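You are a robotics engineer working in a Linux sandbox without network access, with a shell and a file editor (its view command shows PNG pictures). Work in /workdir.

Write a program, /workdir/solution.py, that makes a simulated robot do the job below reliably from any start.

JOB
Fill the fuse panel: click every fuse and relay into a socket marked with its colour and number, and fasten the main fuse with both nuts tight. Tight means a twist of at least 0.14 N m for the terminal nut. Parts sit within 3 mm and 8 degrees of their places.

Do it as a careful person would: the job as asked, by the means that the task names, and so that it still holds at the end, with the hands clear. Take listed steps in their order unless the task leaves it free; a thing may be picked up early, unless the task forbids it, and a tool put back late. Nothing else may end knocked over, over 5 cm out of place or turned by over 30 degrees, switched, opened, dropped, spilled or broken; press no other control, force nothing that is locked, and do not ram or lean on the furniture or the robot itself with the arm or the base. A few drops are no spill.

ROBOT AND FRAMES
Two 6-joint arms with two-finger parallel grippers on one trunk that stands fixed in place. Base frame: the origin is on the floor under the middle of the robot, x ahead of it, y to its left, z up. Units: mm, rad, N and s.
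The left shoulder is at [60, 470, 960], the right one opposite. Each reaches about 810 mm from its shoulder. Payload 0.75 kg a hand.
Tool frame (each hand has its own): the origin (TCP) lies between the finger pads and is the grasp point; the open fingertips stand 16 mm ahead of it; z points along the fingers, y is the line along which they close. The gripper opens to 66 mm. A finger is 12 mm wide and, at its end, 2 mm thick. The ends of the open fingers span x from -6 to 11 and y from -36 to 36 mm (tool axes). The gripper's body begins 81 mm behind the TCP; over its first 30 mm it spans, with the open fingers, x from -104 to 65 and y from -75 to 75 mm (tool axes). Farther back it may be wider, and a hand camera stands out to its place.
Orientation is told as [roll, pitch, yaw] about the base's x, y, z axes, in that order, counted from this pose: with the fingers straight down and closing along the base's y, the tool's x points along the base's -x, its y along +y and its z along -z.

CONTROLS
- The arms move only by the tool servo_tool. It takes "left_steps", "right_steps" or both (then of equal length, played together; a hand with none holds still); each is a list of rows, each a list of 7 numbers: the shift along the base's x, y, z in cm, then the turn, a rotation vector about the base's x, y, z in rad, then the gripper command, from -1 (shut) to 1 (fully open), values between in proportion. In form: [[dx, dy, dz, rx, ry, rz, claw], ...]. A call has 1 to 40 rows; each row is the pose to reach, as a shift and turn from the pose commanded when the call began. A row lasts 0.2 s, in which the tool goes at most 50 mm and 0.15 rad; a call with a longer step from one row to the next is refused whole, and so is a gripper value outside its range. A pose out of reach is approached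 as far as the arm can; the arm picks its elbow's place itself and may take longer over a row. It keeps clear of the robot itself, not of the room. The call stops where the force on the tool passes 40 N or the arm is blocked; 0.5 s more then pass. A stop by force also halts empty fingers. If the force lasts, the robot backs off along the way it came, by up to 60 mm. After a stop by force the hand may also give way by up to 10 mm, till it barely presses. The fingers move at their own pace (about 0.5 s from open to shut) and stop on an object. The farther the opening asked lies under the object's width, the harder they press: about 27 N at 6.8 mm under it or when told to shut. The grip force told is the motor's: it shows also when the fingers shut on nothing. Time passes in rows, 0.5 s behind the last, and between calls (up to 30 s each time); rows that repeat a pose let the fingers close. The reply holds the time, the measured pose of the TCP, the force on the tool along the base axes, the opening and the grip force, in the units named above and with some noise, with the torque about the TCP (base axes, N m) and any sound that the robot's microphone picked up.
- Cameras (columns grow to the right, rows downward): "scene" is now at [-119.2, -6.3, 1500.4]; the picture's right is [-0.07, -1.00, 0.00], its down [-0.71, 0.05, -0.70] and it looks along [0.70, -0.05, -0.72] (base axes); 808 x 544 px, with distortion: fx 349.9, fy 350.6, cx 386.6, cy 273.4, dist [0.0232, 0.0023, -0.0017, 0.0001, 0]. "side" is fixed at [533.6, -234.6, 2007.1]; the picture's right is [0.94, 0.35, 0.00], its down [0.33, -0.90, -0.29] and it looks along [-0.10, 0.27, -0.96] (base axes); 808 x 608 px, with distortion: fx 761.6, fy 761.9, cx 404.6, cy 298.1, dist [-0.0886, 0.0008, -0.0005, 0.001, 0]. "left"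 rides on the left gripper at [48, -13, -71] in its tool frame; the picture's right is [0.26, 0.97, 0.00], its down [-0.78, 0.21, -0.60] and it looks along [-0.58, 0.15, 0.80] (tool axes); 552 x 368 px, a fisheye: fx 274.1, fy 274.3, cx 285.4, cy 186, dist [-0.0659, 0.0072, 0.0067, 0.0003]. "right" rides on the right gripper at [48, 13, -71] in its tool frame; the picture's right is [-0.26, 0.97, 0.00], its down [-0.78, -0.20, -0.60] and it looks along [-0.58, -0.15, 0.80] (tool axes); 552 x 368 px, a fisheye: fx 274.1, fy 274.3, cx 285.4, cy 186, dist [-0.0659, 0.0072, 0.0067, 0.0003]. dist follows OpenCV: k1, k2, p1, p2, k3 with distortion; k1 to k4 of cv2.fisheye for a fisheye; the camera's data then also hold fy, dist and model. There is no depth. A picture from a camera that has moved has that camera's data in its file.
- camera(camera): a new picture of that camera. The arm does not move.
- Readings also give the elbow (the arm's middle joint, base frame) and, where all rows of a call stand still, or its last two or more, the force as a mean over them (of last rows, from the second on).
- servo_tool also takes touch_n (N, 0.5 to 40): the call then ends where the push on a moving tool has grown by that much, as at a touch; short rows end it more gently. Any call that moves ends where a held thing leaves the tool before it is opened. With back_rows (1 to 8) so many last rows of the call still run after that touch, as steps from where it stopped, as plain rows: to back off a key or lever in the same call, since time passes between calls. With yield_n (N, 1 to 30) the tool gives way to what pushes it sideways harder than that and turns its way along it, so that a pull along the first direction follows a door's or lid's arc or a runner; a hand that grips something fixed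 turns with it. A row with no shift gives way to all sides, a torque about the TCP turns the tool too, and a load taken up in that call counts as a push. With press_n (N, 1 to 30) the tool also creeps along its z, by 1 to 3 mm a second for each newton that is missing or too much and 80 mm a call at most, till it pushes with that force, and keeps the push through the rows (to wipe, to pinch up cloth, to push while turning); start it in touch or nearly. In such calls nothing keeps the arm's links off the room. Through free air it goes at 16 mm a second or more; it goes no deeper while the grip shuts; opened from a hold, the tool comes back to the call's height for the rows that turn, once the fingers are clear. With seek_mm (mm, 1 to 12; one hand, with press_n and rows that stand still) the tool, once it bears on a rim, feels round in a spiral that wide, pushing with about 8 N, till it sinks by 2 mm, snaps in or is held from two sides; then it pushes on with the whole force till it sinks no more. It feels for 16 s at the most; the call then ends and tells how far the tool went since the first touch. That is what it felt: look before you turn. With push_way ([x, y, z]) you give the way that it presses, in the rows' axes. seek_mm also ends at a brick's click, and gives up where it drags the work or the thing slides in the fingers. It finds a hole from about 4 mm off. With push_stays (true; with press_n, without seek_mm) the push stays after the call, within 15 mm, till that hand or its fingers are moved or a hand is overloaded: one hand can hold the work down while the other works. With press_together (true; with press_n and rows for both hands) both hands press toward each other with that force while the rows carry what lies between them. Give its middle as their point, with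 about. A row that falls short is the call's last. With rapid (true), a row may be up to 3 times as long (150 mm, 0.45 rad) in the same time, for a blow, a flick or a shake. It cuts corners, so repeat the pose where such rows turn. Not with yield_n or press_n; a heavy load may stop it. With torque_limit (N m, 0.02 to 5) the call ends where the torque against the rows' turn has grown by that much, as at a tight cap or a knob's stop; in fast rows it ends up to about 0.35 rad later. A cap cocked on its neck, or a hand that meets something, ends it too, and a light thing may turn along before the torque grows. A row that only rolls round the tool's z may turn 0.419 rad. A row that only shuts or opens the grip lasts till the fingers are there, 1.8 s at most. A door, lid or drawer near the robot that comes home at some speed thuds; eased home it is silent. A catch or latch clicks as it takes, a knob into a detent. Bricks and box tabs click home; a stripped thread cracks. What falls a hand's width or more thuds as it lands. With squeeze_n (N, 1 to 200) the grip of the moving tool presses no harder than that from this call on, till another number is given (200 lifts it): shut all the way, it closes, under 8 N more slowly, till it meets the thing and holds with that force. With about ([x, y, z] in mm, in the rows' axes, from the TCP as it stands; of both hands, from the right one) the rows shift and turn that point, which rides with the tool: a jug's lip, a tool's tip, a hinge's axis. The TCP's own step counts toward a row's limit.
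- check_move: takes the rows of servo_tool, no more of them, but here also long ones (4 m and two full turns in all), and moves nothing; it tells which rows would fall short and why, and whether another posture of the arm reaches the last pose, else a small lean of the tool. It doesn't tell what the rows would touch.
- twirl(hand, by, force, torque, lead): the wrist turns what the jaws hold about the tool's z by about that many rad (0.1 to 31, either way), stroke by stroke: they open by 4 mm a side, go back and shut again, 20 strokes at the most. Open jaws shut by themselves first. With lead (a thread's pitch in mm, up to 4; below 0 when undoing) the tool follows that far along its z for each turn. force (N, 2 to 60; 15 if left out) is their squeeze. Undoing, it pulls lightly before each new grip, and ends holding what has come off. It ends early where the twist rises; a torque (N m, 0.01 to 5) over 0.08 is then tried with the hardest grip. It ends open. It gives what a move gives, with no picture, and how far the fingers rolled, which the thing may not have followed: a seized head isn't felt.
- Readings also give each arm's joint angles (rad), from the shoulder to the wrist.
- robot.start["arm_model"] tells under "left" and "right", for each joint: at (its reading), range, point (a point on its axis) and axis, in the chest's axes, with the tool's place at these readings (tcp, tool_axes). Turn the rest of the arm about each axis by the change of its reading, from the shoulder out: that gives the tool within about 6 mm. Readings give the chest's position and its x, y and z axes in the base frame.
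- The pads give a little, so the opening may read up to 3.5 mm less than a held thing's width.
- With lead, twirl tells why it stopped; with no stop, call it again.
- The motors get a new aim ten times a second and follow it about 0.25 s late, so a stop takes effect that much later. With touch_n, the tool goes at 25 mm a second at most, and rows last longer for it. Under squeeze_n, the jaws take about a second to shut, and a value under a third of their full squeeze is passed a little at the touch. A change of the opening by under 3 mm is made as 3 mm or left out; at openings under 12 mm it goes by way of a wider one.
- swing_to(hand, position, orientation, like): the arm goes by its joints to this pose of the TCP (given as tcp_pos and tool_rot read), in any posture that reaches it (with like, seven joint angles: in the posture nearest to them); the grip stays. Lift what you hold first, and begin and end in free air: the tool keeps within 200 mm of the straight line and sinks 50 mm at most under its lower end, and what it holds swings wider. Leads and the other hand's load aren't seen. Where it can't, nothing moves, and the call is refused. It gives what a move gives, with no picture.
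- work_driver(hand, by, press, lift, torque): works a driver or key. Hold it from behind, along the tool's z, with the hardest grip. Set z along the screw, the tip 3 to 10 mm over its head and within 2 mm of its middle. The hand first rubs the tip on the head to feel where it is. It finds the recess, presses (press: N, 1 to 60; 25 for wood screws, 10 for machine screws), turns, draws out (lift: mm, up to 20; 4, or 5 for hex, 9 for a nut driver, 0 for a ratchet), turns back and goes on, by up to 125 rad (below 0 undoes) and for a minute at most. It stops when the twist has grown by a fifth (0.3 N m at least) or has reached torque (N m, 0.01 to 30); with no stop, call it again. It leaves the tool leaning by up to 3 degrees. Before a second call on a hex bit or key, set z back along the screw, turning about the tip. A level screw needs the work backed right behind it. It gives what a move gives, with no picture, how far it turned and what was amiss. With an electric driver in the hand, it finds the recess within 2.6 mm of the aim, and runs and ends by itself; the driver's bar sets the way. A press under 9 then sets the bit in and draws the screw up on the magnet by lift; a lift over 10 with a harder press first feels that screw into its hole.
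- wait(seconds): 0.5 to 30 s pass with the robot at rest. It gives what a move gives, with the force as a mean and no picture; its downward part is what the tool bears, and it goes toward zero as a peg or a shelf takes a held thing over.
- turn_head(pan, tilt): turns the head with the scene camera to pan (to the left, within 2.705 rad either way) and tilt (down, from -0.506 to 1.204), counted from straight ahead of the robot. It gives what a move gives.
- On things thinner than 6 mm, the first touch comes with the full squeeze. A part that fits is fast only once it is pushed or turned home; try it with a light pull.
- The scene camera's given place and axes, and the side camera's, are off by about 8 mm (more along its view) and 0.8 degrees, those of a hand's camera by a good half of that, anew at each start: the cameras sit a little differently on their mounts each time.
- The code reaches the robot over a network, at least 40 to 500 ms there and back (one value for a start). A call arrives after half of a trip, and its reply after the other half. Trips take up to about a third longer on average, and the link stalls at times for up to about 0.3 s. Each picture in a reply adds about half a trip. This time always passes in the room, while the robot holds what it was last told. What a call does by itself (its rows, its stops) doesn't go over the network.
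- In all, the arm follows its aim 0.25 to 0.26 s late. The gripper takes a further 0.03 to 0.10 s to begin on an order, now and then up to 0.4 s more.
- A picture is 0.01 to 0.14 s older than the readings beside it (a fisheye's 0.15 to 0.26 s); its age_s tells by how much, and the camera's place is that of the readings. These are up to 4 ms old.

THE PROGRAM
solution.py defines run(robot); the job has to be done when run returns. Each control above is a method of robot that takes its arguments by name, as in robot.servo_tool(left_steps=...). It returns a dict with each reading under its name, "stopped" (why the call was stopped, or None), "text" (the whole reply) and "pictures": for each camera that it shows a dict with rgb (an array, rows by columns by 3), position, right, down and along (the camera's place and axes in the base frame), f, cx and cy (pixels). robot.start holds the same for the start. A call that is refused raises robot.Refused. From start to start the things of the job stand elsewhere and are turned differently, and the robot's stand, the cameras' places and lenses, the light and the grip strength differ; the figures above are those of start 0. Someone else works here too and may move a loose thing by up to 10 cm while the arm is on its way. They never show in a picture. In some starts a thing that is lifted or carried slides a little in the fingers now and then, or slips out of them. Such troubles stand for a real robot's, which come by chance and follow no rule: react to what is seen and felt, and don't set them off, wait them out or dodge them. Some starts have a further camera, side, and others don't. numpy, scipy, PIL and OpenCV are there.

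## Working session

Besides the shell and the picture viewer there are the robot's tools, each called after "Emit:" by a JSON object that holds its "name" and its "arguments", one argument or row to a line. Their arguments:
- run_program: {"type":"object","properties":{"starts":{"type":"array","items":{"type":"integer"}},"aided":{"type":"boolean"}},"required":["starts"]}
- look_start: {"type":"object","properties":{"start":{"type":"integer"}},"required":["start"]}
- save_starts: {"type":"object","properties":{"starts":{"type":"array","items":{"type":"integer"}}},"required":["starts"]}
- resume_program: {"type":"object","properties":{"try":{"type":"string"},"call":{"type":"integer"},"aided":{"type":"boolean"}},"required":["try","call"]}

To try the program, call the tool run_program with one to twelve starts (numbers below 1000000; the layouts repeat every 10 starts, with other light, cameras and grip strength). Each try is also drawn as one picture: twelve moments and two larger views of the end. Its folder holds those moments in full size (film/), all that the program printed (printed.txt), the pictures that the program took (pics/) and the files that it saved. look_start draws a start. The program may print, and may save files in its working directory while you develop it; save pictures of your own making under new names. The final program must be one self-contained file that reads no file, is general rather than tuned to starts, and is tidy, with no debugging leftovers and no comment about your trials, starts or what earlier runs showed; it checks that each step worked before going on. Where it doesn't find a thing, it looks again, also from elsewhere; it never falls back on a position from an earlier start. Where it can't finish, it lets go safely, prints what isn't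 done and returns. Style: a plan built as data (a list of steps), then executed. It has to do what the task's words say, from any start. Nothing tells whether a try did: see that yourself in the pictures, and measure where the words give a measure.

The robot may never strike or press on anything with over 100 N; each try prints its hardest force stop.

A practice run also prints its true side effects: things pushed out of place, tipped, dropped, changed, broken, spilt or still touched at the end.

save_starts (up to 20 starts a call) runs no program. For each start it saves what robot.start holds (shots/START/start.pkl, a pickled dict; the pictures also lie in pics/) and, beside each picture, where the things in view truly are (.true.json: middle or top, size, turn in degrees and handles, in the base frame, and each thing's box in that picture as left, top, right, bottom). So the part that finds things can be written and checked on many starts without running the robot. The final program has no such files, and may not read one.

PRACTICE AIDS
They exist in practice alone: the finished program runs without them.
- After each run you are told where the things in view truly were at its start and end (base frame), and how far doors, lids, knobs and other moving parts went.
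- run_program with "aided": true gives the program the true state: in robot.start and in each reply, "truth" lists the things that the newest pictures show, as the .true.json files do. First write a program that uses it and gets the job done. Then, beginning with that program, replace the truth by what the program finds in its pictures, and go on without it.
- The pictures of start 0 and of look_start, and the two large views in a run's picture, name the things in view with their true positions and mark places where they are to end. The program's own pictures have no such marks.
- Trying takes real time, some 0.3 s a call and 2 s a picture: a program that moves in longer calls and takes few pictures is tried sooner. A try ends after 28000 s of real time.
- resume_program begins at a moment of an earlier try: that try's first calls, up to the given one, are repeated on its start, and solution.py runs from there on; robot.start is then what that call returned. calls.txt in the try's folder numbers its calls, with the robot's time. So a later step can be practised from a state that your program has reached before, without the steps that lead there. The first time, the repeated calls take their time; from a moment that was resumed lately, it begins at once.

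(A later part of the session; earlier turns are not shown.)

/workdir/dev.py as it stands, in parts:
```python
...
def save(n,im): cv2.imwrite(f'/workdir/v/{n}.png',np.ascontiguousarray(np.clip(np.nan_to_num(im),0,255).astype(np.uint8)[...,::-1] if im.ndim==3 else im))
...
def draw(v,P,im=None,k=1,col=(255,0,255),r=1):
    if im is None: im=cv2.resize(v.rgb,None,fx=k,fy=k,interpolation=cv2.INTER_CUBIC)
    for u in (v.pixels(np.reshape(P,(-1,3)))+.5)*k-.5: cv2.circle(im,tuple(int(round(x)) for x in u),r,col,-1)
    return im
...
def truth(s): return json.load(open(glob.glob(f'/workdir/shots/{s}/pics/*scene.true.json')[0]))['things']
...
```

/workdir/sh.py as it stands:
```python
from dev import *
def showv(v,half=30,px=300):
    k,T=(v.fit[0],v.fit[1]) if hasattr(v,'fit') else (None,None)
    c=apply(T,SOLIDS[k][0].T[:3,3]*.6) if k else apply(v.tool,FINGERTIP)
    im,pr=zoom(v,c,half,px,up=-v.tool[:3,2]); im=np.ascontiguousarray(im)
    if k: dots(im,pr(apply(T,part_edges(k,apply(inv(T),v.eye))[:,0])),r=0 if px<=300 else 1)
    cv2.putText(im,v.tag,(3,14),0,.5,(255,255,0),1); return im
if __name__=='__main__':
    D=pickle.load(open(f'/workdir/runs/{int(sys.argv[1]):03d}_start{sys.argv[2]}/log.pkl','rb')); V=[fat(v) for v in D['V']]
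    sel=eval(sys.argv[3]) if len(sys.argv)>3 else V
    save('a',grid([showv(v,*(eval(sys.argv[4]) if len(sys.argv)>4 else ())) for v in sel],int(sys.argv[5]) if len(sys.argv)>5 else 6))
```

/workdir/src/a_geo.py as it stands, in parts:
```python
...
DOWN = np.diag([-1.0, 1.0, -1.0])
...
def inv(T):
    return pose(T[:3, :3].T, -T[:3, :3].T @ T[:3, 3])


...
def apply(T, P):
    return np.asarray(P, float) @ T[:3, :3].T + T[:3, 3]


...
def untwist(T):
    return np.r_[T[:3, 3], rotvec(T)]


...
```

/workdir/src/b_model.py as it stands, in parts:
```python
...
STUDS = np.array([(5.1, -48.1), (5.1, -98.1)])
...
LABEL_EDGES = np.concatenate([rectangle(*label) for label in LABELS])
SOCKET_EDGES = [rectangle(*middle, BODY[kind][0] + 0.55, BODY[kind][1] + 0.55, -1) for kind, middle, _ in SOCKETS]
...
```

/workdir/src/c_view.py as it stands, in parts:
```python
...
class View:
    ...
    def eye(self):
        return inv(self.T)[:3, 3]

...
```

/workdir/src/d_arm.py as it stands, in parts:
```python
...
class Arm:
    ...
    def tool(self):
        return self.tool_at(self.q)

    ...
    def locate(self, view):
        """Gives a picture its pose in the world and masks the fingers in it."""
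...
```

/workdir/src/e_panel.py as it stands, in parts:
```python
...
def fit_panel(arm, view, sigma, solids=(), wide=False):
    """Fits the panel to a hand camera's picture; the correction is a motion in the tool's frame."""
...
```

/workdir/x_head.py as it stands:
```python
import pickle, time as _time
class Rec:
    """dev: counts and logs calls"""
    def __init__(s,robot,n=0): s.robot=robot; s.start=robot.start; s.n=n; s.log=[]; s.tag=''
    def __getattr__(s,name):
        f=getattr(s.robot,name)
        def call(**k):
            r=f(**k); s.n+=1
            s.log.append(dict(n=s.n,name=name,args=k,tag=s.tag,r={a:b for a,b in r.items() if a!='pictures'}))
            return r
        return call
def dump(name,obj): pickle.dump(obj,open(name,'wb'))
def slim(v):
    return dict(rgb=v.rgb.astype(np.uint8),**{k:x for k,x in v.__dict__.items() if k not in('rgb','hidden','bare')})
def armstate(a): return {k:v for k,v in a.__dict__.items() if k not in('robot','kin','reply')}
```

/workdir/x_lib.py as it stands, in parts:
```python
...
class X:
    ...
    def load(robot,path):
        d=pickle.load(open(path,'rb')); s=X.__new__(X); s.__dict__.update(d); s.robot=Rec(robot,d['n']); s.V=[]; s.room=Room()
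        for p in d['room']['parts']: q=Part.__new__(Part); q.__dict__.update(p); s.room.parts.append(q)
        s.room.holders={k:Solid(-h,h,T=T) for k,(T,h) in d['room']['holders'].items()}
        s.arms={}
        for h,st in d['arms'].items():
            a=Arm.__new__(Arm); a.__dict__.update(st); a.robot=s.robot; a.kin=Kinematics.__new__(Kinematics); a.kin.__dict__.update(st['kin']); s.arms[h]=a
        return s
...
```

View /workdir/runs/011_start8/film.png

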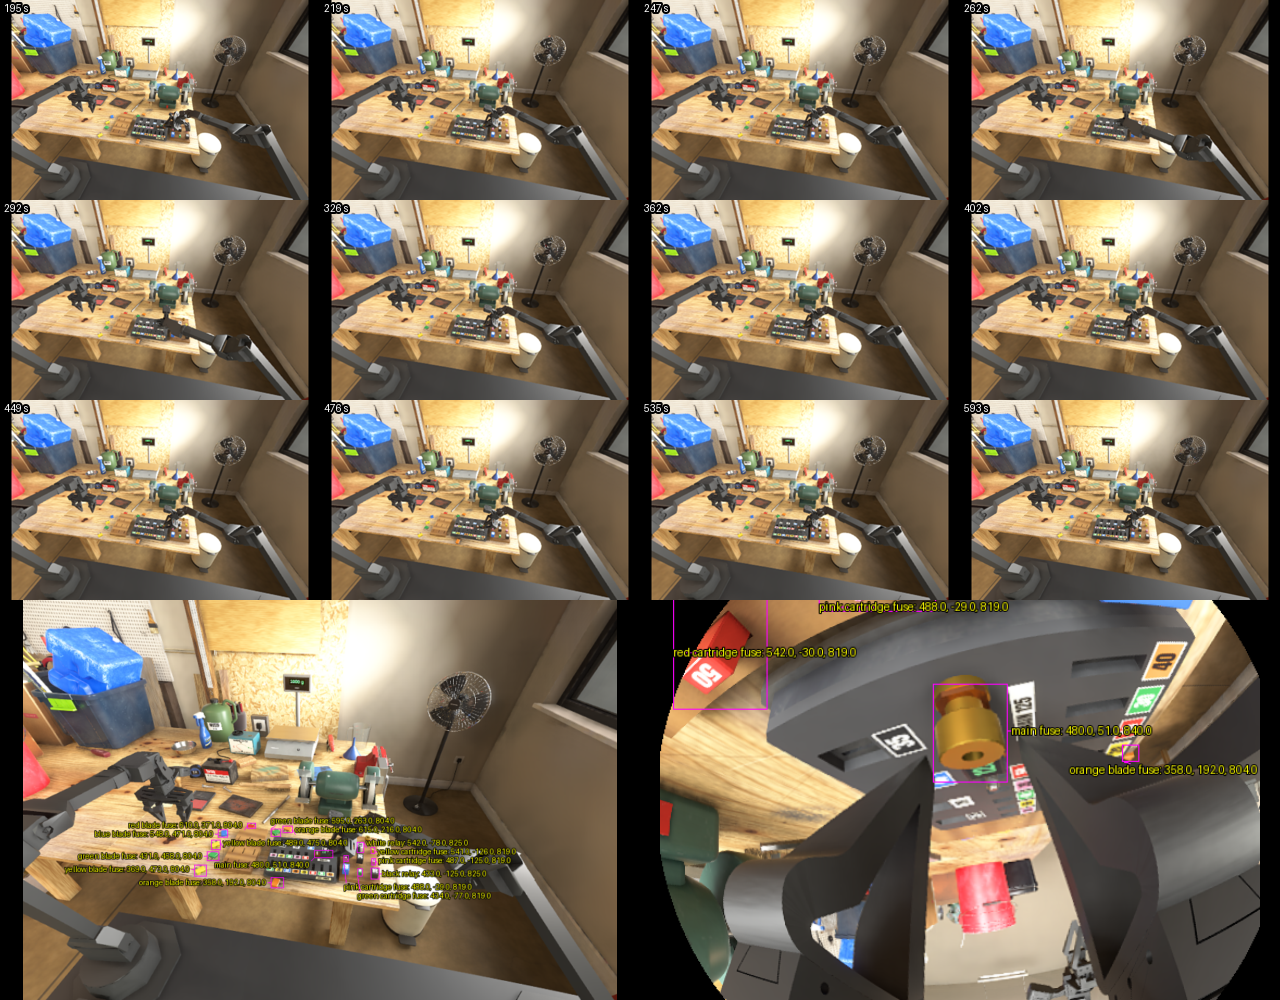

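```bash
cd /workdir; python -c "
import pickle
D=pickle.load(open('runs/011_start8/log.pkl','rb'))
for l in D['log']:
    r=l['r']
    if 'right_opening' in r: print(l['n'],l['name'][:5],len(l['args'].get('right_steps',[])),r['t'],r['right_tcp_pos'],r['right_opening'],r['right_grip_force'],r['right_contact_force'],r['right_moment'],r.get('heard',''),(r['stopped'] or '')[:30])
"; python sh.py 11 8 "V" "(50,600)" 1
```

```text
206 servo 2 459.4 [482.7, 27.0, 864.4] 31.6 0.2 [-13.0, -9.4, 1.6] [0.0, -0.06, -0.11]  
207 servo 2 460.5 [481.0, 27.4, 863.4] 31.6 0.1 [12.1, 10.6, -2.1] [0.01, 0.02, 0.11]  
208 servo 2 461.7 [480.9, 27.8, 862.5] 31.6 0.1 [12.3, 10.9, -3.9] [-0.02, 0.05, 0.09]  
209 servo 2 462.9 [481.4, 28.3, 861.9] 31.6 0.0 [10.6, 8.9, -2.1] [-0.07, 0.05, 0.14]  
210 servo 3 464.2 [481.9, 27.7, 862.3] 31.6 0.2 [10.4, 10.3, -4.0] [-0.05, 0.03, 0.1]  
211 servo 2 465.3 [481.0, 27.7, 861.1] 31.6 0.1 [9.4, 10.8, -3.3] [-0.11, 0.08, 0.07]  
212 servo 2 466.4 [482.4, 27.8, 861.5] 31.6 0.1 [-7.9, -11.2, 1.4] [0.02, -0.05, 0.08]  
213 servo 2 467.5 [481.4, 28.4, 862.1] 31.6 0.0 [-7.9, -11.2, 2.1] [0.07, 0.03, 0.12]  
214 servo 2 468.6 [479.8, 29.2, 863.1] 31.6 0.0 [-8.1, -12.5, 3.4] [-0.01, 0.02, 0.1]  
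215 servo 2 469.7 [478.1, 30.7, 863.7] 31.6 0.0 [-10.5, -14.7, 3.7] [0.06, 0.06, 0.2]  
216 servo 3 471.0 [475.8, 31.7, 864.1] 31.2 0.0 [-10.6, -16.4, 3.0] [0.02, 0.11, 0.19]  
217 servo 2 472.1 [475.8, 31.7, 864.1] 31.2 0.2 [-11.4, -16.4, 4.3] [0.08, 0.09, 0.18]  
218 servo 14 475.9 [483.0, 27.6, 863.9] 31.6 0.0 [-7.2, -4.8, 0.9] [-0.03, 0.07, -0.09]  
219 servo 2 477.2 [483.0, 27.6, 863.9] 18.7 30.4 [-11.0, -7.3, -0.3] [0.08, -0.08, -0.14]  
220 servo 2 478.3 [482.5, 27.6, 863.3] 18.7 30.1 [14.5, 11.5, -4.1] [0.0, 0.12, 0.27]  
221 servo 2 479.5 [482.3, 27.1, 862.5] 18.7 30.1 [12.0, 10.9, -2.2] [-0.01, 0.09, 0.22]  
222 servo 2 480.6 [482.2, 27.4, 862.1] 18.3 29.8 [11.3, 10.6, -2.5] [-0.04, 0.11, 0.27]  
223 servo 2 481.7 [482.5, 27.1, 861.6] 18.7 30.5 [10.2, 9.8, -2.3] [-0.12, 0.18, 0.33]  
224 servo 3 483.2 [483.1, 26.5, 861.4] 18.7 30.3 [9.0, 9.4, -3.4] [-0.22, 0.02, 0.09]  
225 servo 2 484.3 [483.6, 26.3, 861.1] 18.7 30.3 [-6.0, -9.8, 2.8] [0.04, 0.0, 0.07]  
226 servo 2 485.5 [484.4, 26.5, 861.3] 18.3 30.3 [-5.8, -9.3, 1.5] [0.15, 0.03, 0.31]  
227 servo 2 486.6 [484.5, 26.6, 861.6] 18.7 30.1 [-6.4, -13.0, 1.1] [0.11, 0.05, 0.28]  
228 servo 2 487.7 [483.8, 26.6, 862.0] 18.7 30.0 [-7.5, -13.7, 0.9] [0.1, 0.06, 0.2]  
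229 servo 2 488.8 [483.1, 26.5, 862.2] 18.3 30.4 [-7.1, -13.6, 0.1] [-0.05, 0.05, 0.21]  
230 servo 2 490.1 [483.2, 23.0, 862.4] 30.4 0.1 [-12.2, -19.8, 3.7] [0.09, 0.08, 0.28]  
231 servo 13 493.4 [482.6, 27.0, 863.8] 31.6 0.0 [-12.8, -10.6, 1.4] [-0.03, -0.02, -0.1]  
232 servo 2 494.7 [482.9, 27.0, 864.0] 18.3 29.6 [-10.9, -7.4, -0.2] [0.03, -0.07, -0.15]  
233 servo 1 495.6 [482.8, 26.9, 863.9] 18.3 30.0 [12.1, 9.3, -1.8] [0.01, 0.16, 0.16]  
234 servo 37 508.3 [483.7, 26.8, 862.2] 18.7 29.8 [0.0, -2.2, 2.1] [-0.25, 0.08, 0.09]  
235 swing 0 509.2 [483.7, 26.7, 862.2] 18.7 29.7 [-3.4, -5.1, -1.8] [0.07, -0.11, 0.01]  
236 servo 2 510.5 [484.3, 23.4, 862.1] 29.6 0.0 [-3.8, -4.0, 1.2] [0.03, -0.06, 0.11]  
237 servo 13 513.8 [482.9, 26.5, 864.2] 30.4 0.0 [-12.3, -9.0, 1.1] [-0.01, -0.01, -0.08]  
238 servo 2 515.1 [483.4, 26.6, 864.4] 18.3 30.1 [-12.7, -11.4, 0.7] [0.11, -0.05, -0.17]  
239 servo 1 516.0 [483.7, 26.7, 864.1] 18.3 29.6 [-7.1, -7.9, 3.3] [-0.03, -0.01, 0.13]  
240 servo 37 528.1 [488.9, 23.8, 861.5] 18.3 30.3 [1.8, 4.0, 4.2] [-0.12, 0.2, 0.02]  stopped in row 27 (right hand)
241 swing 0 529.0 [488.9, 23.7, 861.5] 18.3 30.1 [-3.2, -3.6, -0.7] [0.21, -0.02, 0.13]  
242 servo 2 530.3 [492.3, 18.9, 861.8] 30.8 0.0 [-0.6, -1.5, 2.3] [-0.09, 0.11, 0.13]  
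243 servo 10 533.0 [482.5, 27.0, 863.9] 31.6 0.0 [-12.8, -10.1, 1.1] [0.05, 0.05, -0.12]  
244 servo 2 534.3 [482.8, 27.1, 863.7] 18.3 29.8 [-14.1, -10.9, 1.4] [-0.03, -0.13, -0.19]  
245 servo 1 535.2 [482.7, 27.0, 863.7] 18.3 30.3 [12.7, 9.1, -0.9] [0.02, -0.01, 0.2]  
246 servo 37 543.0 [488.7, 23.3, 861.3] 18.3 30.4 [2.6, 5.2, 3.0] [-0.09, 0.22, -0.1]  stopped in row 28 (right hand)
247 swing 0 544.0 [488.7, 23.2, 861.3] 18.3 29.9 [-0.8, -0.4, 0.6] [0.13, -0.05, 0.17]  
248 servo 2 545.2 [492.0, 18.5, 861.4] 30.8 0.1 [-3.8, -7.0, 1.2] [0.1, -0.1, 0.13]  
249 servo 10 548.0 [483.1, 26.5, 863.9] 31.2 0.3 [-12.0, -10.5, 0.8] [-0.05, -0.02, -0.12]  
250 servo 2 549.7 [482.6, 27.0, 864.3] 18.3 30.1 [-12.8, -10.3, 0.9] [0.08, -0.04, -0.19]  
251 servo 1 550.6 [482.6, 26.9, 864.2] 18.3 30.1 [12.0, 8.0, 0.6] [-0.06, 0.1, 0.32]  
252 servo 37 558.1 [489.6, 23.7, 862.3] 18.3 29.9 [0.8, 3.7, 3.8] [-0.06, 0.2, -0.14]  stopped in row 28 (right hand)
253 swing 0 559.0 [489.5, 23.5, 862.5] 17.9 30.6 [-2.5, -5.5, -3.6] [0.17, -0.09, 0.28]  
254 servo 2 560.3 [493.0, 18.3, 862.7] 30.8 0.1 [-5.2, -8.4, 0.2] [0.0, -0.18, 0.21]  
255 servo 10 563.1 [482.6, 27.0, 863.1] 31.2 0.1 [-12.8, -9.6, 1.5] [-0.06, -0.01, -0.13]  
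256 servo 2 564.4 [482.5, 27.4, 863.6] 18.3 30.5 [-13.7, -11.0, 0.1] [0.09, -0.07, -0.21]  
257 servo 1 565.3 [482.4, 27.3, 863.5] 18.3 30.2 [13.3, 10.2, -2.0] [0.01, 0.18, 0.22]  
258 servo 37 573.7 [488.2, 22.9, 861.5] 18.7 30.0 [-1.6, -1.8, 2.6] [0.21, 0.16, 0.05]  stopped in row 27 (right hand)
259 swing 0 574.6 [488.2, 22.8, 861.6] 18.7 29.9 [-4.4, -5.1, 0.1] [0.23, -0.01, 0.22]  
260 servo 2 575.9 [491.3, 18.7, 861.9] 30.0 0.2 [0.7, -0.6, 3.6] [-0.07, 0.12, 0.2]  
261 servo 10 578.7 [483.0, 27.2, 863.9] 30.4 0.1 [-13.0, -11.5, 1.2] [0.03, 0.04, -0.1]  
262 servo 2 580.0 [482.5, 27.2, 863.7] 17.9 30.0 [-5.4, -5.0, 2.4] [-0.05, -0.11, -0.04]  
263 servo 1 580.9 [482.3, 27.2, 863.7] 17.9 29.8 [13.7, 11.3, -1.7] [-0.12, 0.04, 0.26]  
264 servo 37 588.1 [489.1, 28.0, 869.3] 0.0 23.7 [3.2, 5.9, 0.8] [-0.07, 0.03, -0.05]  stopped in row 22 (right hand)
265 swing 0 589.0 [488.6, 28.1, 868.8] 0.0 23.5 [-3.6, -4.6, -1.6] [0.13, 0.0, -0.03]  
266 servo 2 590.3 [489.4, 27.9, 869.4] 30.8 0.0 [0.0, -0.5, -0.8] [-0.14, 0.07, 0.04]  
267 servo 9 592.8 [483.1, 27.1, 863.6] 30.8 0.1 [-13.4, -10.6, 0.7] [-0.02, -0.04, -0.11]  
```

View /workdir/v/a.png

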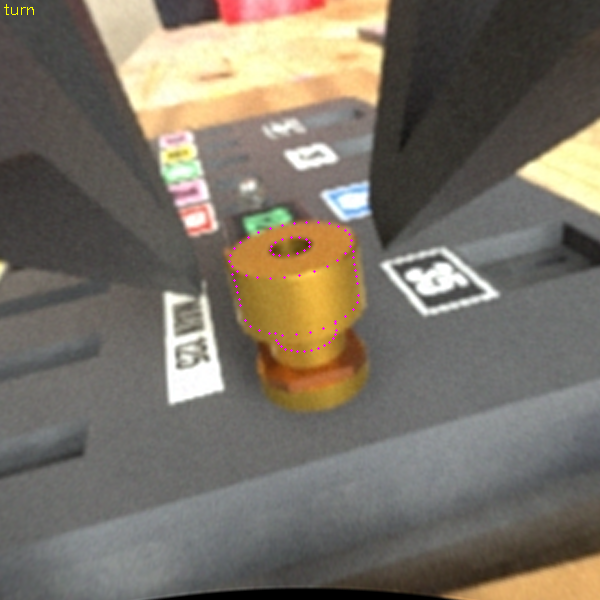

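```bash
cd /workdir; cat runs/010_start8/printed.txt; python sh.py 10 8 "V" "(30,260)" 5; cp v/a.png v/b.png
```

```text
wait [ 1.8 -0.7  0.6] [-1.82 -2.12  0.52]
anchor [0.  0.  0.1] [-4.9 -2.5 -1. ] 1.0999999999999943 None
  leave [0.8 0.4 1.8]
[np.float64(19.0), np.float64(33.0), np.float64(18.0)]
0 12.6 [-1.9  0.2 -4.2] [-1.  -0.3 -5.3] 18.7 18.7 [-2. 12. -3.] [ -9. -15.  -2.] [0.22, 0.12, 0.11] 
1 12.6 [0.3 0.1 1.1] [ 1.7 -0.   0.5] 18.3 18.3 [ 7. -0. -4.] [ -8. -14.   1.] [0.09, -0.09, 0.14] 
2 12.2 [0.7 1.8 2.5] [ 1.3 -0.5  1.4] 18.3 18.3 [ 7. -3. -3.] [ -8. -14.   2.] [0.12, 0.01, 0.09] 
3 12.2 [0.7 0.  1.4] [ 1.3 -0.9  1.3] 18.7 18.7 [ 8. -2. -1.] [ -7. -14.   1.] [0.07, 0.11, 0.14] 
4 11.7 [-0.4  2.3  3.4] [ 1.7 -0.2  2.6] 18.7 18.7 [ 6. -2.  1.] [ -7. -14.   0.] [0.05, -0.12, 0.15] 
5 11.7 [ 0.9 -1.   1.3] [ 1.2 -0.   1.4] 18.7 18.7 [ 7. -3. -5.] [ -9. -15.   2.] [0.11, 0.04, 0.12] 
6 11.2 [-0.3  2.2  2.8] [ 1.3 -0.   1.7] 18.7 18.7 [ 7. -2. -3.] [ -9. -15.   1.] [0.12, 0.09, 0.11] 
7 11.2 [ 0.  -0.3  1.2] [ 1.  -0.1  1.1] 18.7 18.7 [ 6. -3. -4.] [ -7. -14.   2.] [0.1, 0.1, 0.14] 
8 11.0 [-0.2  3.   2.9] [ 2.1 -0.5  2. ] 18.7 18.7 [ 7. -3. -0.] [ -7. -14.   1.] [0.08, 0.04, 0.14] 
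9 11.0 [ 0.8 -0.1 -0.1] [ 1.6 -0.4  0.3] 18.7 18.3 [ 5.  5. -3.] [ -9. -16.   1.] [0.15, 0.08, 0.13] 
10 10.4 [-0.7  1.7  2.4] [ 1.  -0.3  1. ] 18.3 18.3 [ 8. -3. -1.] [ -8. -15.   2.] [0.07, 0.1, 0.12] 
11 10.4 [-0.5 -0.3  0.9] [ 0.8 -0.3  1. ] 18.3 18.3 [ 7. -3. -2.] [ -8. -15.   2.] [0.1, 0.09, 0.14] 
12 9.7 [0.3 1.5 2.9] [ 2.2 -0.4  2.1] 18.7 18.3 [ 6. -2. -3.] [ -8. -16.   1.] [0.07, -0.1, 0.16] 
13 9.7 [ 0.7 -0.6  1.2] [ 1.2 -0.5  1.4] 18.7 18.7 [ 5. -1. -4.] [ -9. -16.   2.] [0.12, 0.05, 0.13] 
14 9.4 [-0.7  2.3  1.9] [ 1.3 -0.2  0.8] 18.7 18.7 [ 5. -1. -1.] [ -7. -14.  -1.] [0.03, -0.16, 0.12] 
15 9.4 [ 0.1 -0.6  0.6] [ 1.3 -0.3  0.8] 18.7 18.7 [ 7. -0. -5.] [ -8. -14.   1.] [0.15, 0.05, 0.09] 
16 8.7 [-0.5  2.   3.2] [ 1.3 -0.4  2.3] 18.7 18.7 [ 5. -7. -1.] [ -7. -16.   3.] [0.06, 0.12, 0.13] 
17 8.7 [0.2 0.2 0.6] [ 1.  -0.6  0.7] 18.7 18.7 [ 5.  0. -5.] [ -8. -15.   0.] [0.15, 0.08, 0.1] 
18 8.3 [0.1 2.  2.5] [ 1.3 -0.4  1.3] 18.7 18.7 [ 6. -3. -0.] [ -6. -13.   1.] [0.11, 0.07, 0.12] 
19 8.3 [ 0.5 -0.5  1.2] [ 0.7 -0.6  0.8] 18.3 18.3 [ 6. -0. -1.] [ -7. -15.   2.] [0.09, 0.09, 0.13] 
20 7.5 [-0.6  1.9  2.6] [ 1.1 -0.2  1.5] 18.3 18.3 [ 3.  0. -9.] [ -8. -16.   3.] [0.13, 0.1, 0.11] 
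21 7.5 [ 0.5 -0.2  1.7] [ 0.9 -0.4  1.7] 18.7 18.3 [ 4. -1. -5.] [ -9. -16.   2.] [0.15, 0.08, 0.11] 
22 7.8 [-0.   1.5  2. ] [ 0.4 -0.4  0.6] 18.7 18.7 [ 4. -1. -0.] [ -9. -15.   2.] [0.13, -0.01, 0.11] 
23 7.8 [-0.4  0.2  1.5] [ 1.1 -0.3  1.8] 18.7 18.7 [ 2. -2. -6.] [ -8. -16.   2.] [0.14, 0.06, 0.1] 
24 7.1 [-0.8  1.9  3.1] [ 0.6 -0.7  1.9] 18.7 18.7 [ 2. -4.  6.] [ -8. -15.   2.] [-0.12, 0.08, 0.27] 
25 7.1 [-0.2 -0.3  1.1] [ 2.  -0.4  1.7] 18.7 18.3 [-1. -1.  4.] [ -9. -14.   1.] [0.01, -0.02, 0.24] 
checkpoint c4 call 205
```

View /workdir/v/b.png

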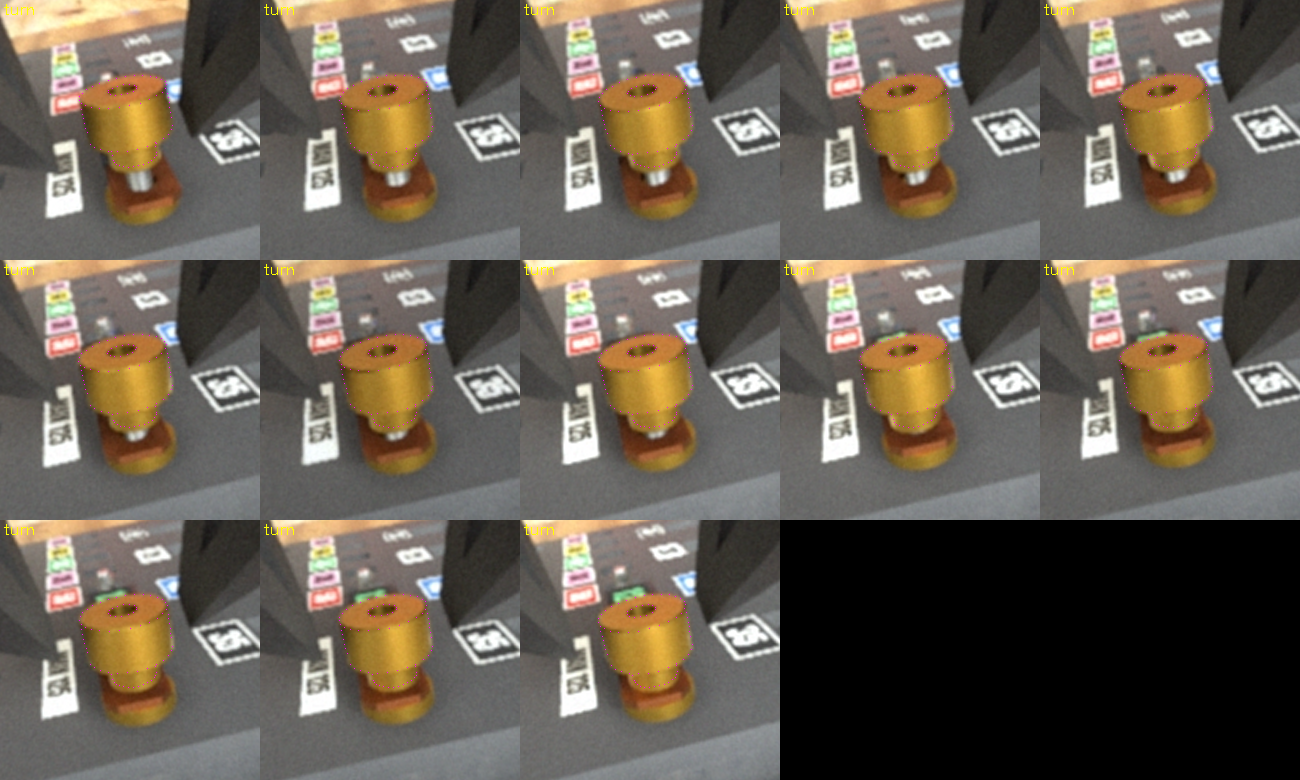

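```bash
cd /workdir; cat > t10.py <<'E'
from dev import *
D=load(11,8); a=D['arms']['right']; v=D['V'][-1]; print(v.pf)
a.local=np.eye(4); a.locate(v)
f=fit_panel(a,v,[6]*3+[.04]*3,wide=True); print(f.good,f.seen); 
X=v.tool@f.X@inv(v.tool); print(untwist(X), apply(X,(*STUDS[1],10)),apply(X,(*STUDS.mean(0),10)))
E=np.concatenate([LABEL_EDGES]+SOCKET_EDGES)[:,0]
im=draw(v,E,k=2); im=draw(v,apply(X,E),im,k=2,col=(0,255,0)); save('a',im)
E
python t10.py; tail -5 runs/011_start8/calls.txt
```

```text
(33, 360, array([ 0.9290927 , -0.75771202, -0.42836243, -0.01154258, -0.00203978,  0.00090069]))
235 397
[-7.90626709 -8.30335388  0.3727086  -0.00101536  0.00122222  0.0618565 ] [   3.26018789 -105.88989804   10.46214275] [  1.7147465  -80.9377235   10.43771965]
264 588.1 s servo_tool
265 589.0 s swing_to
266 590.3 s servo_tool
267 592.8 s servo_tool
268 593.1 s camera
```

View /workdir/v/a.png

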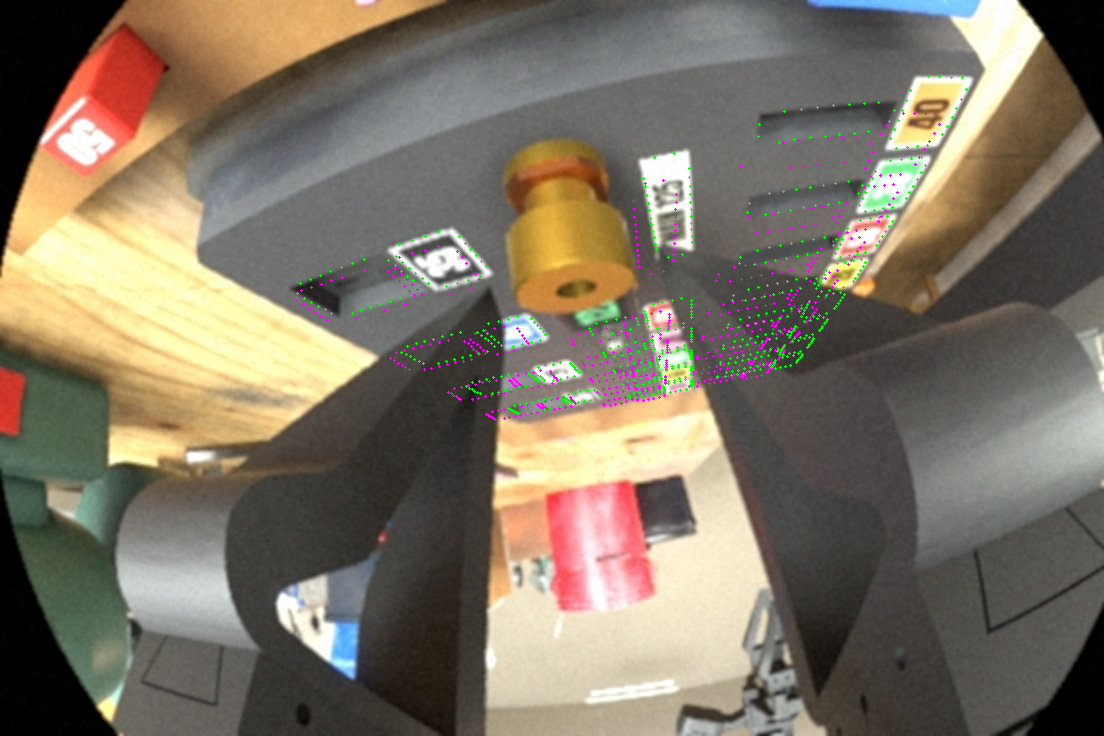

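```bash
cd /workdir; cat > t11.py <<'E'
from dev import *
for run in (10,11):
    D=pickle.load(open(f'runs/0{run}_start8/log.pkl','rb')); out=[]
    for l in D['log']:
        r=l['r']
        if 'right_opening' not in r: continue
        R=Rotation.from_euler('xyz',r['right_tool_rot']).as_matrix()@DOWN
        n=len(l['args'].get('right_steps',[]))
        t6=np.dot(r['right_moment'],R[:,2])
        if run==10 and n>5: out.append((int(r['right_opening']),round(t6,2)))
        if run==11: out.append((l['n'],int(r['right_opening']),round(t6,2)))
    print([tuple(map(float,o)) for o in out])
print(D['log'][0]['r']['text'])
E
python t11.py
```

```text
[(31.0, 0.08), (18.0, 0.05), (30.0, 0.09), (18.0, -0.06), (31.0, 0.13), (18.0, 0.0), (31.0, 0.06), (18.0, -0.06), (30.0, 0.19), (18.0, -0.09), (30.0, 0.07), (18.0, -0.02), (30.0, 0.08), (18.0, -0.01), (30.0, 0.09), (18.0, -0.04), (30.0, 0.08), (18.0, -0.06), (30.0, 0.05), (18.0, -0.01), (30.0, 0.08), (18.0, -0.05), (31.0, 0.07), (18.0, -0.04), (30.0, 0.08), (18.0, -0.09), (31.0, 0.08), (18.0, -0.03), (30.0, 0.11), (18.0, -0.08), (30.0, 0.06), (18.0, 0.02), (30.0, 0.07), (18.0, -0.06), (30.0, 0.15), (18.0, 0.02), (30.0, 0.1), (18.0, -0.02), (30.0, 0.05), (18.0, -0.04), (30.0, 0.05), (18.0, -0.0), (31.0, 0.07), (18.0, 0.01), (30.0, 0.08), (18.0, -0.01), (30.0, 0.08), (18.0, 0.01), (30.0, 0.04), (18.0, -0.28), (30.0, 0.08), (18.0, -0.18), (31.0, 0.06)]
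[(206.0, 31.0, 0.05), (207.0, 31.0, -0.07), (208.0, 31.0, -0.04), (209.0, 31.0, -0.1), (210.0, 31.0, -0.08), (211.0, 31.0, -0.06), (212.0, 31.0, -0.07), (213.0, 31.0, -0.05), (214.0, 31.0, -0.08), (215.0, 31.0, -0.11), (216.0, 31.0, -0.13), (217.0, 31.0, -0.09), (218.0, 31.0, 0.12), (219.0, 18.0, 0.05), (220.0, 18.0, -0.14), (221.0, 18.0, -0.12), (222.0, 18.0, -0.16), (223.0, 18.0, -0.2), (224.0, 18.0, -0.15), (225.0, 18.0, -0.04), (226.0, 18.0, -0.15), (227.0, 18.0, -0.14), (228.0, 18.0, -0.09), (229.0, 18.0, -0.19), (230.0, 30.0, -0.16), (231.0, 31.0, 0.07), (232.0, 18.0, 0.07), (233.0, 18.0, -0.02), (234.0, 18.0, -0.22), (235.0, 18.0, 0.03), (236.0, 29.0, -0.07), (237.0, 30.0, 0.06), (238.0, 18.0, 0.1), (239.0, 18.0, -0.11), (240.0, 18.0, -0.01), (241.0, 18.0, 0.0), (242.0, 30.0, -0.11), (243.0, 31.0, 0.12), (244.0, 18.0, 0.07), (245.0, 18.0, -0.16), (246.0, 18.0, 0.1), (247.0, 18.0, -0.08), (248.0, 30.0, -0.08), (249.0, 31.0, 0.08), (250.0, 18.0, 0.12), (251.0, 18.0, -0.18), (252.0, 18.0, 0.14), (253.0, 17.0, -0.16), (254.0, 30.0, -0.22), (255.0, 31.0, 0.1), (256.0, 18.0, 0.11), (257.0, 18.0, -0.06), (258.0, 18.0, 0.12), (259.0, 18.0, -0.06), (260.0, 30.0, -0.16), (261.0, 30.0, 0.1), (262.0, 17.0, -0.04), (263.0, 17.0, -0.17), (264.0, 0.0, 0.02), (265.0, 0.0, 0.08), (266.0, 30.0, -0.07), (267.0, 30.0, 0.06)]
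t: 459.4
left_tcp_pos: [379.9, 501.8, 1021.6]
left_tool_rot: [0.007, -0.016, 0.014]
left_contact_force: [0.4, 1.0, 0.2]
left_mean force: [0.1, 0.2, -0.04]
left_moment: [-0.02, -0.02, -0.03]
left_opening: 65.5
left_grip_force: 0.1
left_joint angles: [-0.094, -0.126, 0.0, 1.843, -0.007, 1.408, -0.08]
left_elbow: [81.0, 472.0, 1265.0]
right_tcp_pos: [482.7, 27.0, 864.4]
right_tool_rot: [0.063, -0.684, 1.534]
right_contact_force: [-13.0, -9.4, 1.6]
right_mean force: [-12.47, -9.74, 1.1]
right_moment: [0.0, -0.06, -0.11]
right_opening: 31.6
right_grip_force: 0.2
right_joint angles: [0.71, 0.935, 0.0, 0.876, 0.653, 0.983, -1.121]
right_elbow: [269.9, -288.9, 1090.0]
right joints allow a turn about the tool's z of: [4.189, -1.92]
chest position: [-0.0, 0.0, 959.9]
chest axes: [[1.0, 0.0, 0.0], [0.0, 1.0, 0.0], [0.0, 0.0, 1.0]]
head pan, tilt: [0.173, 0.641]
```

```bash
cd /workdir
cat t9.py; python -c "
from dev import *
for s in range(10):
    print(s,[(t['name'][:8],*[int(round(c)) for c in t['centre']],int(t['yaw'])) for t in truth(s) if 'blade' in t['name'] or 'main' in t['name'] or 'green cart' in t['name']])
print(truth(1)[0])
"; python - <<'E'
import pickle,glob
import numpy as np
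for f in sorted(glob.glob('/workdir/runs/*/log.pkl')):
    try:
        D=pickle.load(open(f,'rb')); print(f[14:-8],[ (np.round(a['base'][:3,3],1).tolist()) for a in D['arms'].values() if a['sightings']],len(D['V']))
    except Exception as e: print(f,'-')
E
```

```text
from dev import *
exec(open('x_head.py').read()); exec(open('x_lib.py').read())
for s in (1,6,8,9,4,7):
    x=X.__new__(X); x.room=Room(); a=Arm(FakeRobot(s),'left'); a.base=shift(478,132,830); x.arms={'left':a}; sides=('left',); st={'truth':truth(s)}
    src=open('x_lib.py').read(); body=src[src.index("        tr=st['truth']"):src.index("    def save")]
    import textwrap; exec(textwrap.dedent(body),globals(),dict(s=x,st=st,sides=sides)) if 0 else None
    g=dict(globals(),s=x); exec(textwrap.dedent(body),g)
    t=time.time(); print('--',s)
    for name,k,i in(('blue relay',0,15),('pink cartridge',0,11),('green blade',0,6),('yellow blade',0,4),('blue blade',0,2),('orange blade',0,3)):
        p=x.part(name,k)
        try: x.choose(a,p,alike(p.kind,socket_pose(i)),(0,1))
        except Trouble as e: pass
    print(round(time.time()-t,1))
    if s==6:
        D=load(6,6); recal(D); p=x.part('green blade'); v=min((v for v in D['V'] if v.tag=='close'),key=lambda v:norm(v.eye-p.middle))
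        from t5 import show
        T,f=fit_part('blade',p.T,[v],x.room.solids(p),shift(p.middle),(3,3,.7,.005,.005,.04)); print(f.good,f.seen,untwist(f.X)); ims=[show('blade',p.T,v,25),show('blade',T,v,25)]
        p=x.part('blue blade'); v=min((v for v in D['V'] if v.tag=='close'),key=lambda v:norm(v.eye-p.middle))
        T,f=fit_part('blade',p.T,[v],x.room.solids(p),shift(p.middle),(3,3,.7,.005,.005,.04)); print(f.good,f.seen,untwist(f.X)); save('a',grid(ims+[show('blade',T,v,25)],3))
0 [('main fus', 488, 298, 826, 145), ('green bl', 676, 359, 804, 88), ('yellow b', 423, 370, 804, -26), ('blue bla', 625, 398, 804, 40), ('orange b', 415, 210, 804, -42), ('yellow b', 636, 201, 804, -175), ('red blad', 680, 122, 804, -163), ('green bl', 556, 459, 804, 11), ('orange b', 553, 384, 804, 107), ('green ca', 455, -129, 819, -97)]
1 [('main fus', 600, 379, 821, 1), ('green bl', 363, 236, 804, 35), ('yellow b', 522, 490, 804, 170), ('blue bla', 536, 434, 804, 33), ('orange b', 353, 279, 804, 100), ('yellow b', 465, 481, 804, -7), ('red blad', 625, 430, 804, -64), ('green bl', 391, 519, 804, 133), ('orange b', 619, 220, 804, -150), ('green ca', 451, -109, 819, -80)]
2 [('main fus', 575, 271, 826, -113), ('green bl', 582, 379, 804, 13), ('yellow b', 645, 203, 804, 95), ('blue bla', 493, 454, 804, 178), ('orange b', 509, 400, 804, -147), ('yellow b', 637, 438, 804, -42), ('red blad', 450, 373, 804, 5), ('green bl', 662, 327, 804, 114), ('orange b', 659, 143, 804, 50), ('green ca', 455, -160, 819, -78)]
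3 [('main fus', 545, 200, 826, -15), ('green bl', 544, 320, 804, 163), ('yellow b', 456, 181, 804, -27), ('blue bla', 500, 318, 804, -25), ('orange b', 458, 110, 804, 118), ('yellow b', 702, 108, 804, -55), ('red blad', 553, 411, 804, -49), ('green bl', 646, 382, 804, -88), ('orange b', 589, 331, 804, -46), ('green ca', 497, -204, 819, -93)]
4 [('main fus', 568, 294, 826, 160), ('green bl', 609, 225, 804, -152), ('yellow b', 627, 367, 804, -180), ('blue bla', 478, 451, 804, 49), ('orange b', 591, 465, 804, -88), ('yellow b', 607, 166, 804, 9), ('red blad', 427, 494, 804, 102), ('green bl', 360, 240, 804, 92), ('orange b', 358, 400, 804, 75), ('green ca', 413, -82, 819, -98)]
5 [('main fus', 663, 322, 818, -161), ('green bl', 399, 216, 804, -52), ('yellow b', 411, 294, 804, 134), ('blue bla', 537, 382, 804, -55), ('orange b', 640, 384, 804, 56), ('yellow b', 446, 463, 804, -109), ('red blad', 591, 467, 804, 169), ('green bl', 461, 397, 804, 46), ('orange b', 459, 226, 808, -90), ('green ca', 449, -146, 819, -83)]
6 [('main fus', 618, 217, 807, 75), ('green bl', 499, 421, 804, 162), ('yellow b', 357, 292, 804, 136), ('blue bla', 578, 464, 804, -89), ('orange b', 524, 475, 804, -14), ('yellow b', 438, 420, 804, 57), ('red blad', 379, 488, 804, -95), ('green bl', 563, 420, 804, 165), ('orange b', 359, 192, 804, -66), ('green ca', 461, -108, 819, -82)]
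7 [('main fus', 610, 314, 818, -7), ('green bl', 588, 443, 804, -167), ('yellow b', 627, 165, 804, 171), ('blue bla', 364, 408, 804, 118), ('orange b', 518, 430, 804, 157), ('yellow b', 390, 482, 804, 104), ('red blad', 530, 508, 804, -10), ('green bl', 626, 390, 804, 0), ('orange b', 424, 276, 804, -33), ('green ca', 488, -95, 819, -86)]
8 [('main fus', 430, 329, 826, 101), ('green bl', 431, 458, 804, -13), ('yellow b', 369, 473, 804, -131), ('blue bla', 548, 471, 804, -64), ('orange b', 615, 216, 804, -20), ('yellow b', 489, 475, 804, -138), ('red blad', 610, 371, 804, 171), ('green bl', 595, 263, 804, -128), ('orange b', 358, 192, 804, 83), ('green ca', 434, -77, 819, -90)]
9 [('main fus', 514, 346, 826, 3), ('green bl', 485, 527, 804, -23), ('yellow b', 609, 214, 804, 148), ('blue bla', 620, 404, 804, -65), ('orange b', 598, 272, 804, -171), ('yellow b', 348, 386, 804, -5), ('red blad', 384, 447, 804, -107), ('green bl', 488, 466, 804, 30), ('orange b', 549, 435, 804, -161), ('green ca', 443, -108, 819, -85)]
{'name': 'main fuse', 'centre': [600.0, 379.0, 821.0], 'size': [68.0, 17.0, 14.0], 'yaw': 1.0, 'tilt': 25, 'foot_top_z': [800.0, 842.0], 'box': [361, 282, 372, 291]}
/workdir/runs/003_start0/log.pkl -
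/workdir/runs/004_start0/log.pkl -
/workdir/runs/004_start14/log.pkl -
/workdir/runs/005_start0/log.pkl -
/workdir/runs/005_start14/log.pkl -
/workdir/runs/005_start3/log.pkl -
/workdir/runs/005_start8/log.pkl -
006_start0 [[532.5, 88.4, 830.5], [534.6, 78.0, 832.8]] 53
006_start1 [[468.1, 122.6, 829.8], [482.4, 118.8, 837.6]] 30
006_start3 [[572.5, 27.3, 828.8]] 28
006_start6 [[483.3, 132.4, 830.2], [464.2, 132.5, 820.7]] 30
/workdir/runs/007_start1/log.pkl -
008_start4 [[489.0, 135.8, 829.5]] 24
008_start8 [[476.4, 130.6, 826.9]] 24
009_start0 [[534.3, 89.0, 829.0], [539.0, 73.8, 833.6]] 12
009_start8 [[477.5, 131.7, 827.8], [478.5, 131.5, 832.7]] 12
010_start8 [[477.5, 131.7, 827.8], [486.8, 124.7, 837.0]] 13
011_start8 [[477.5, 131.7, 827.8], [486.8, 124.7, 837.0]] 1
```

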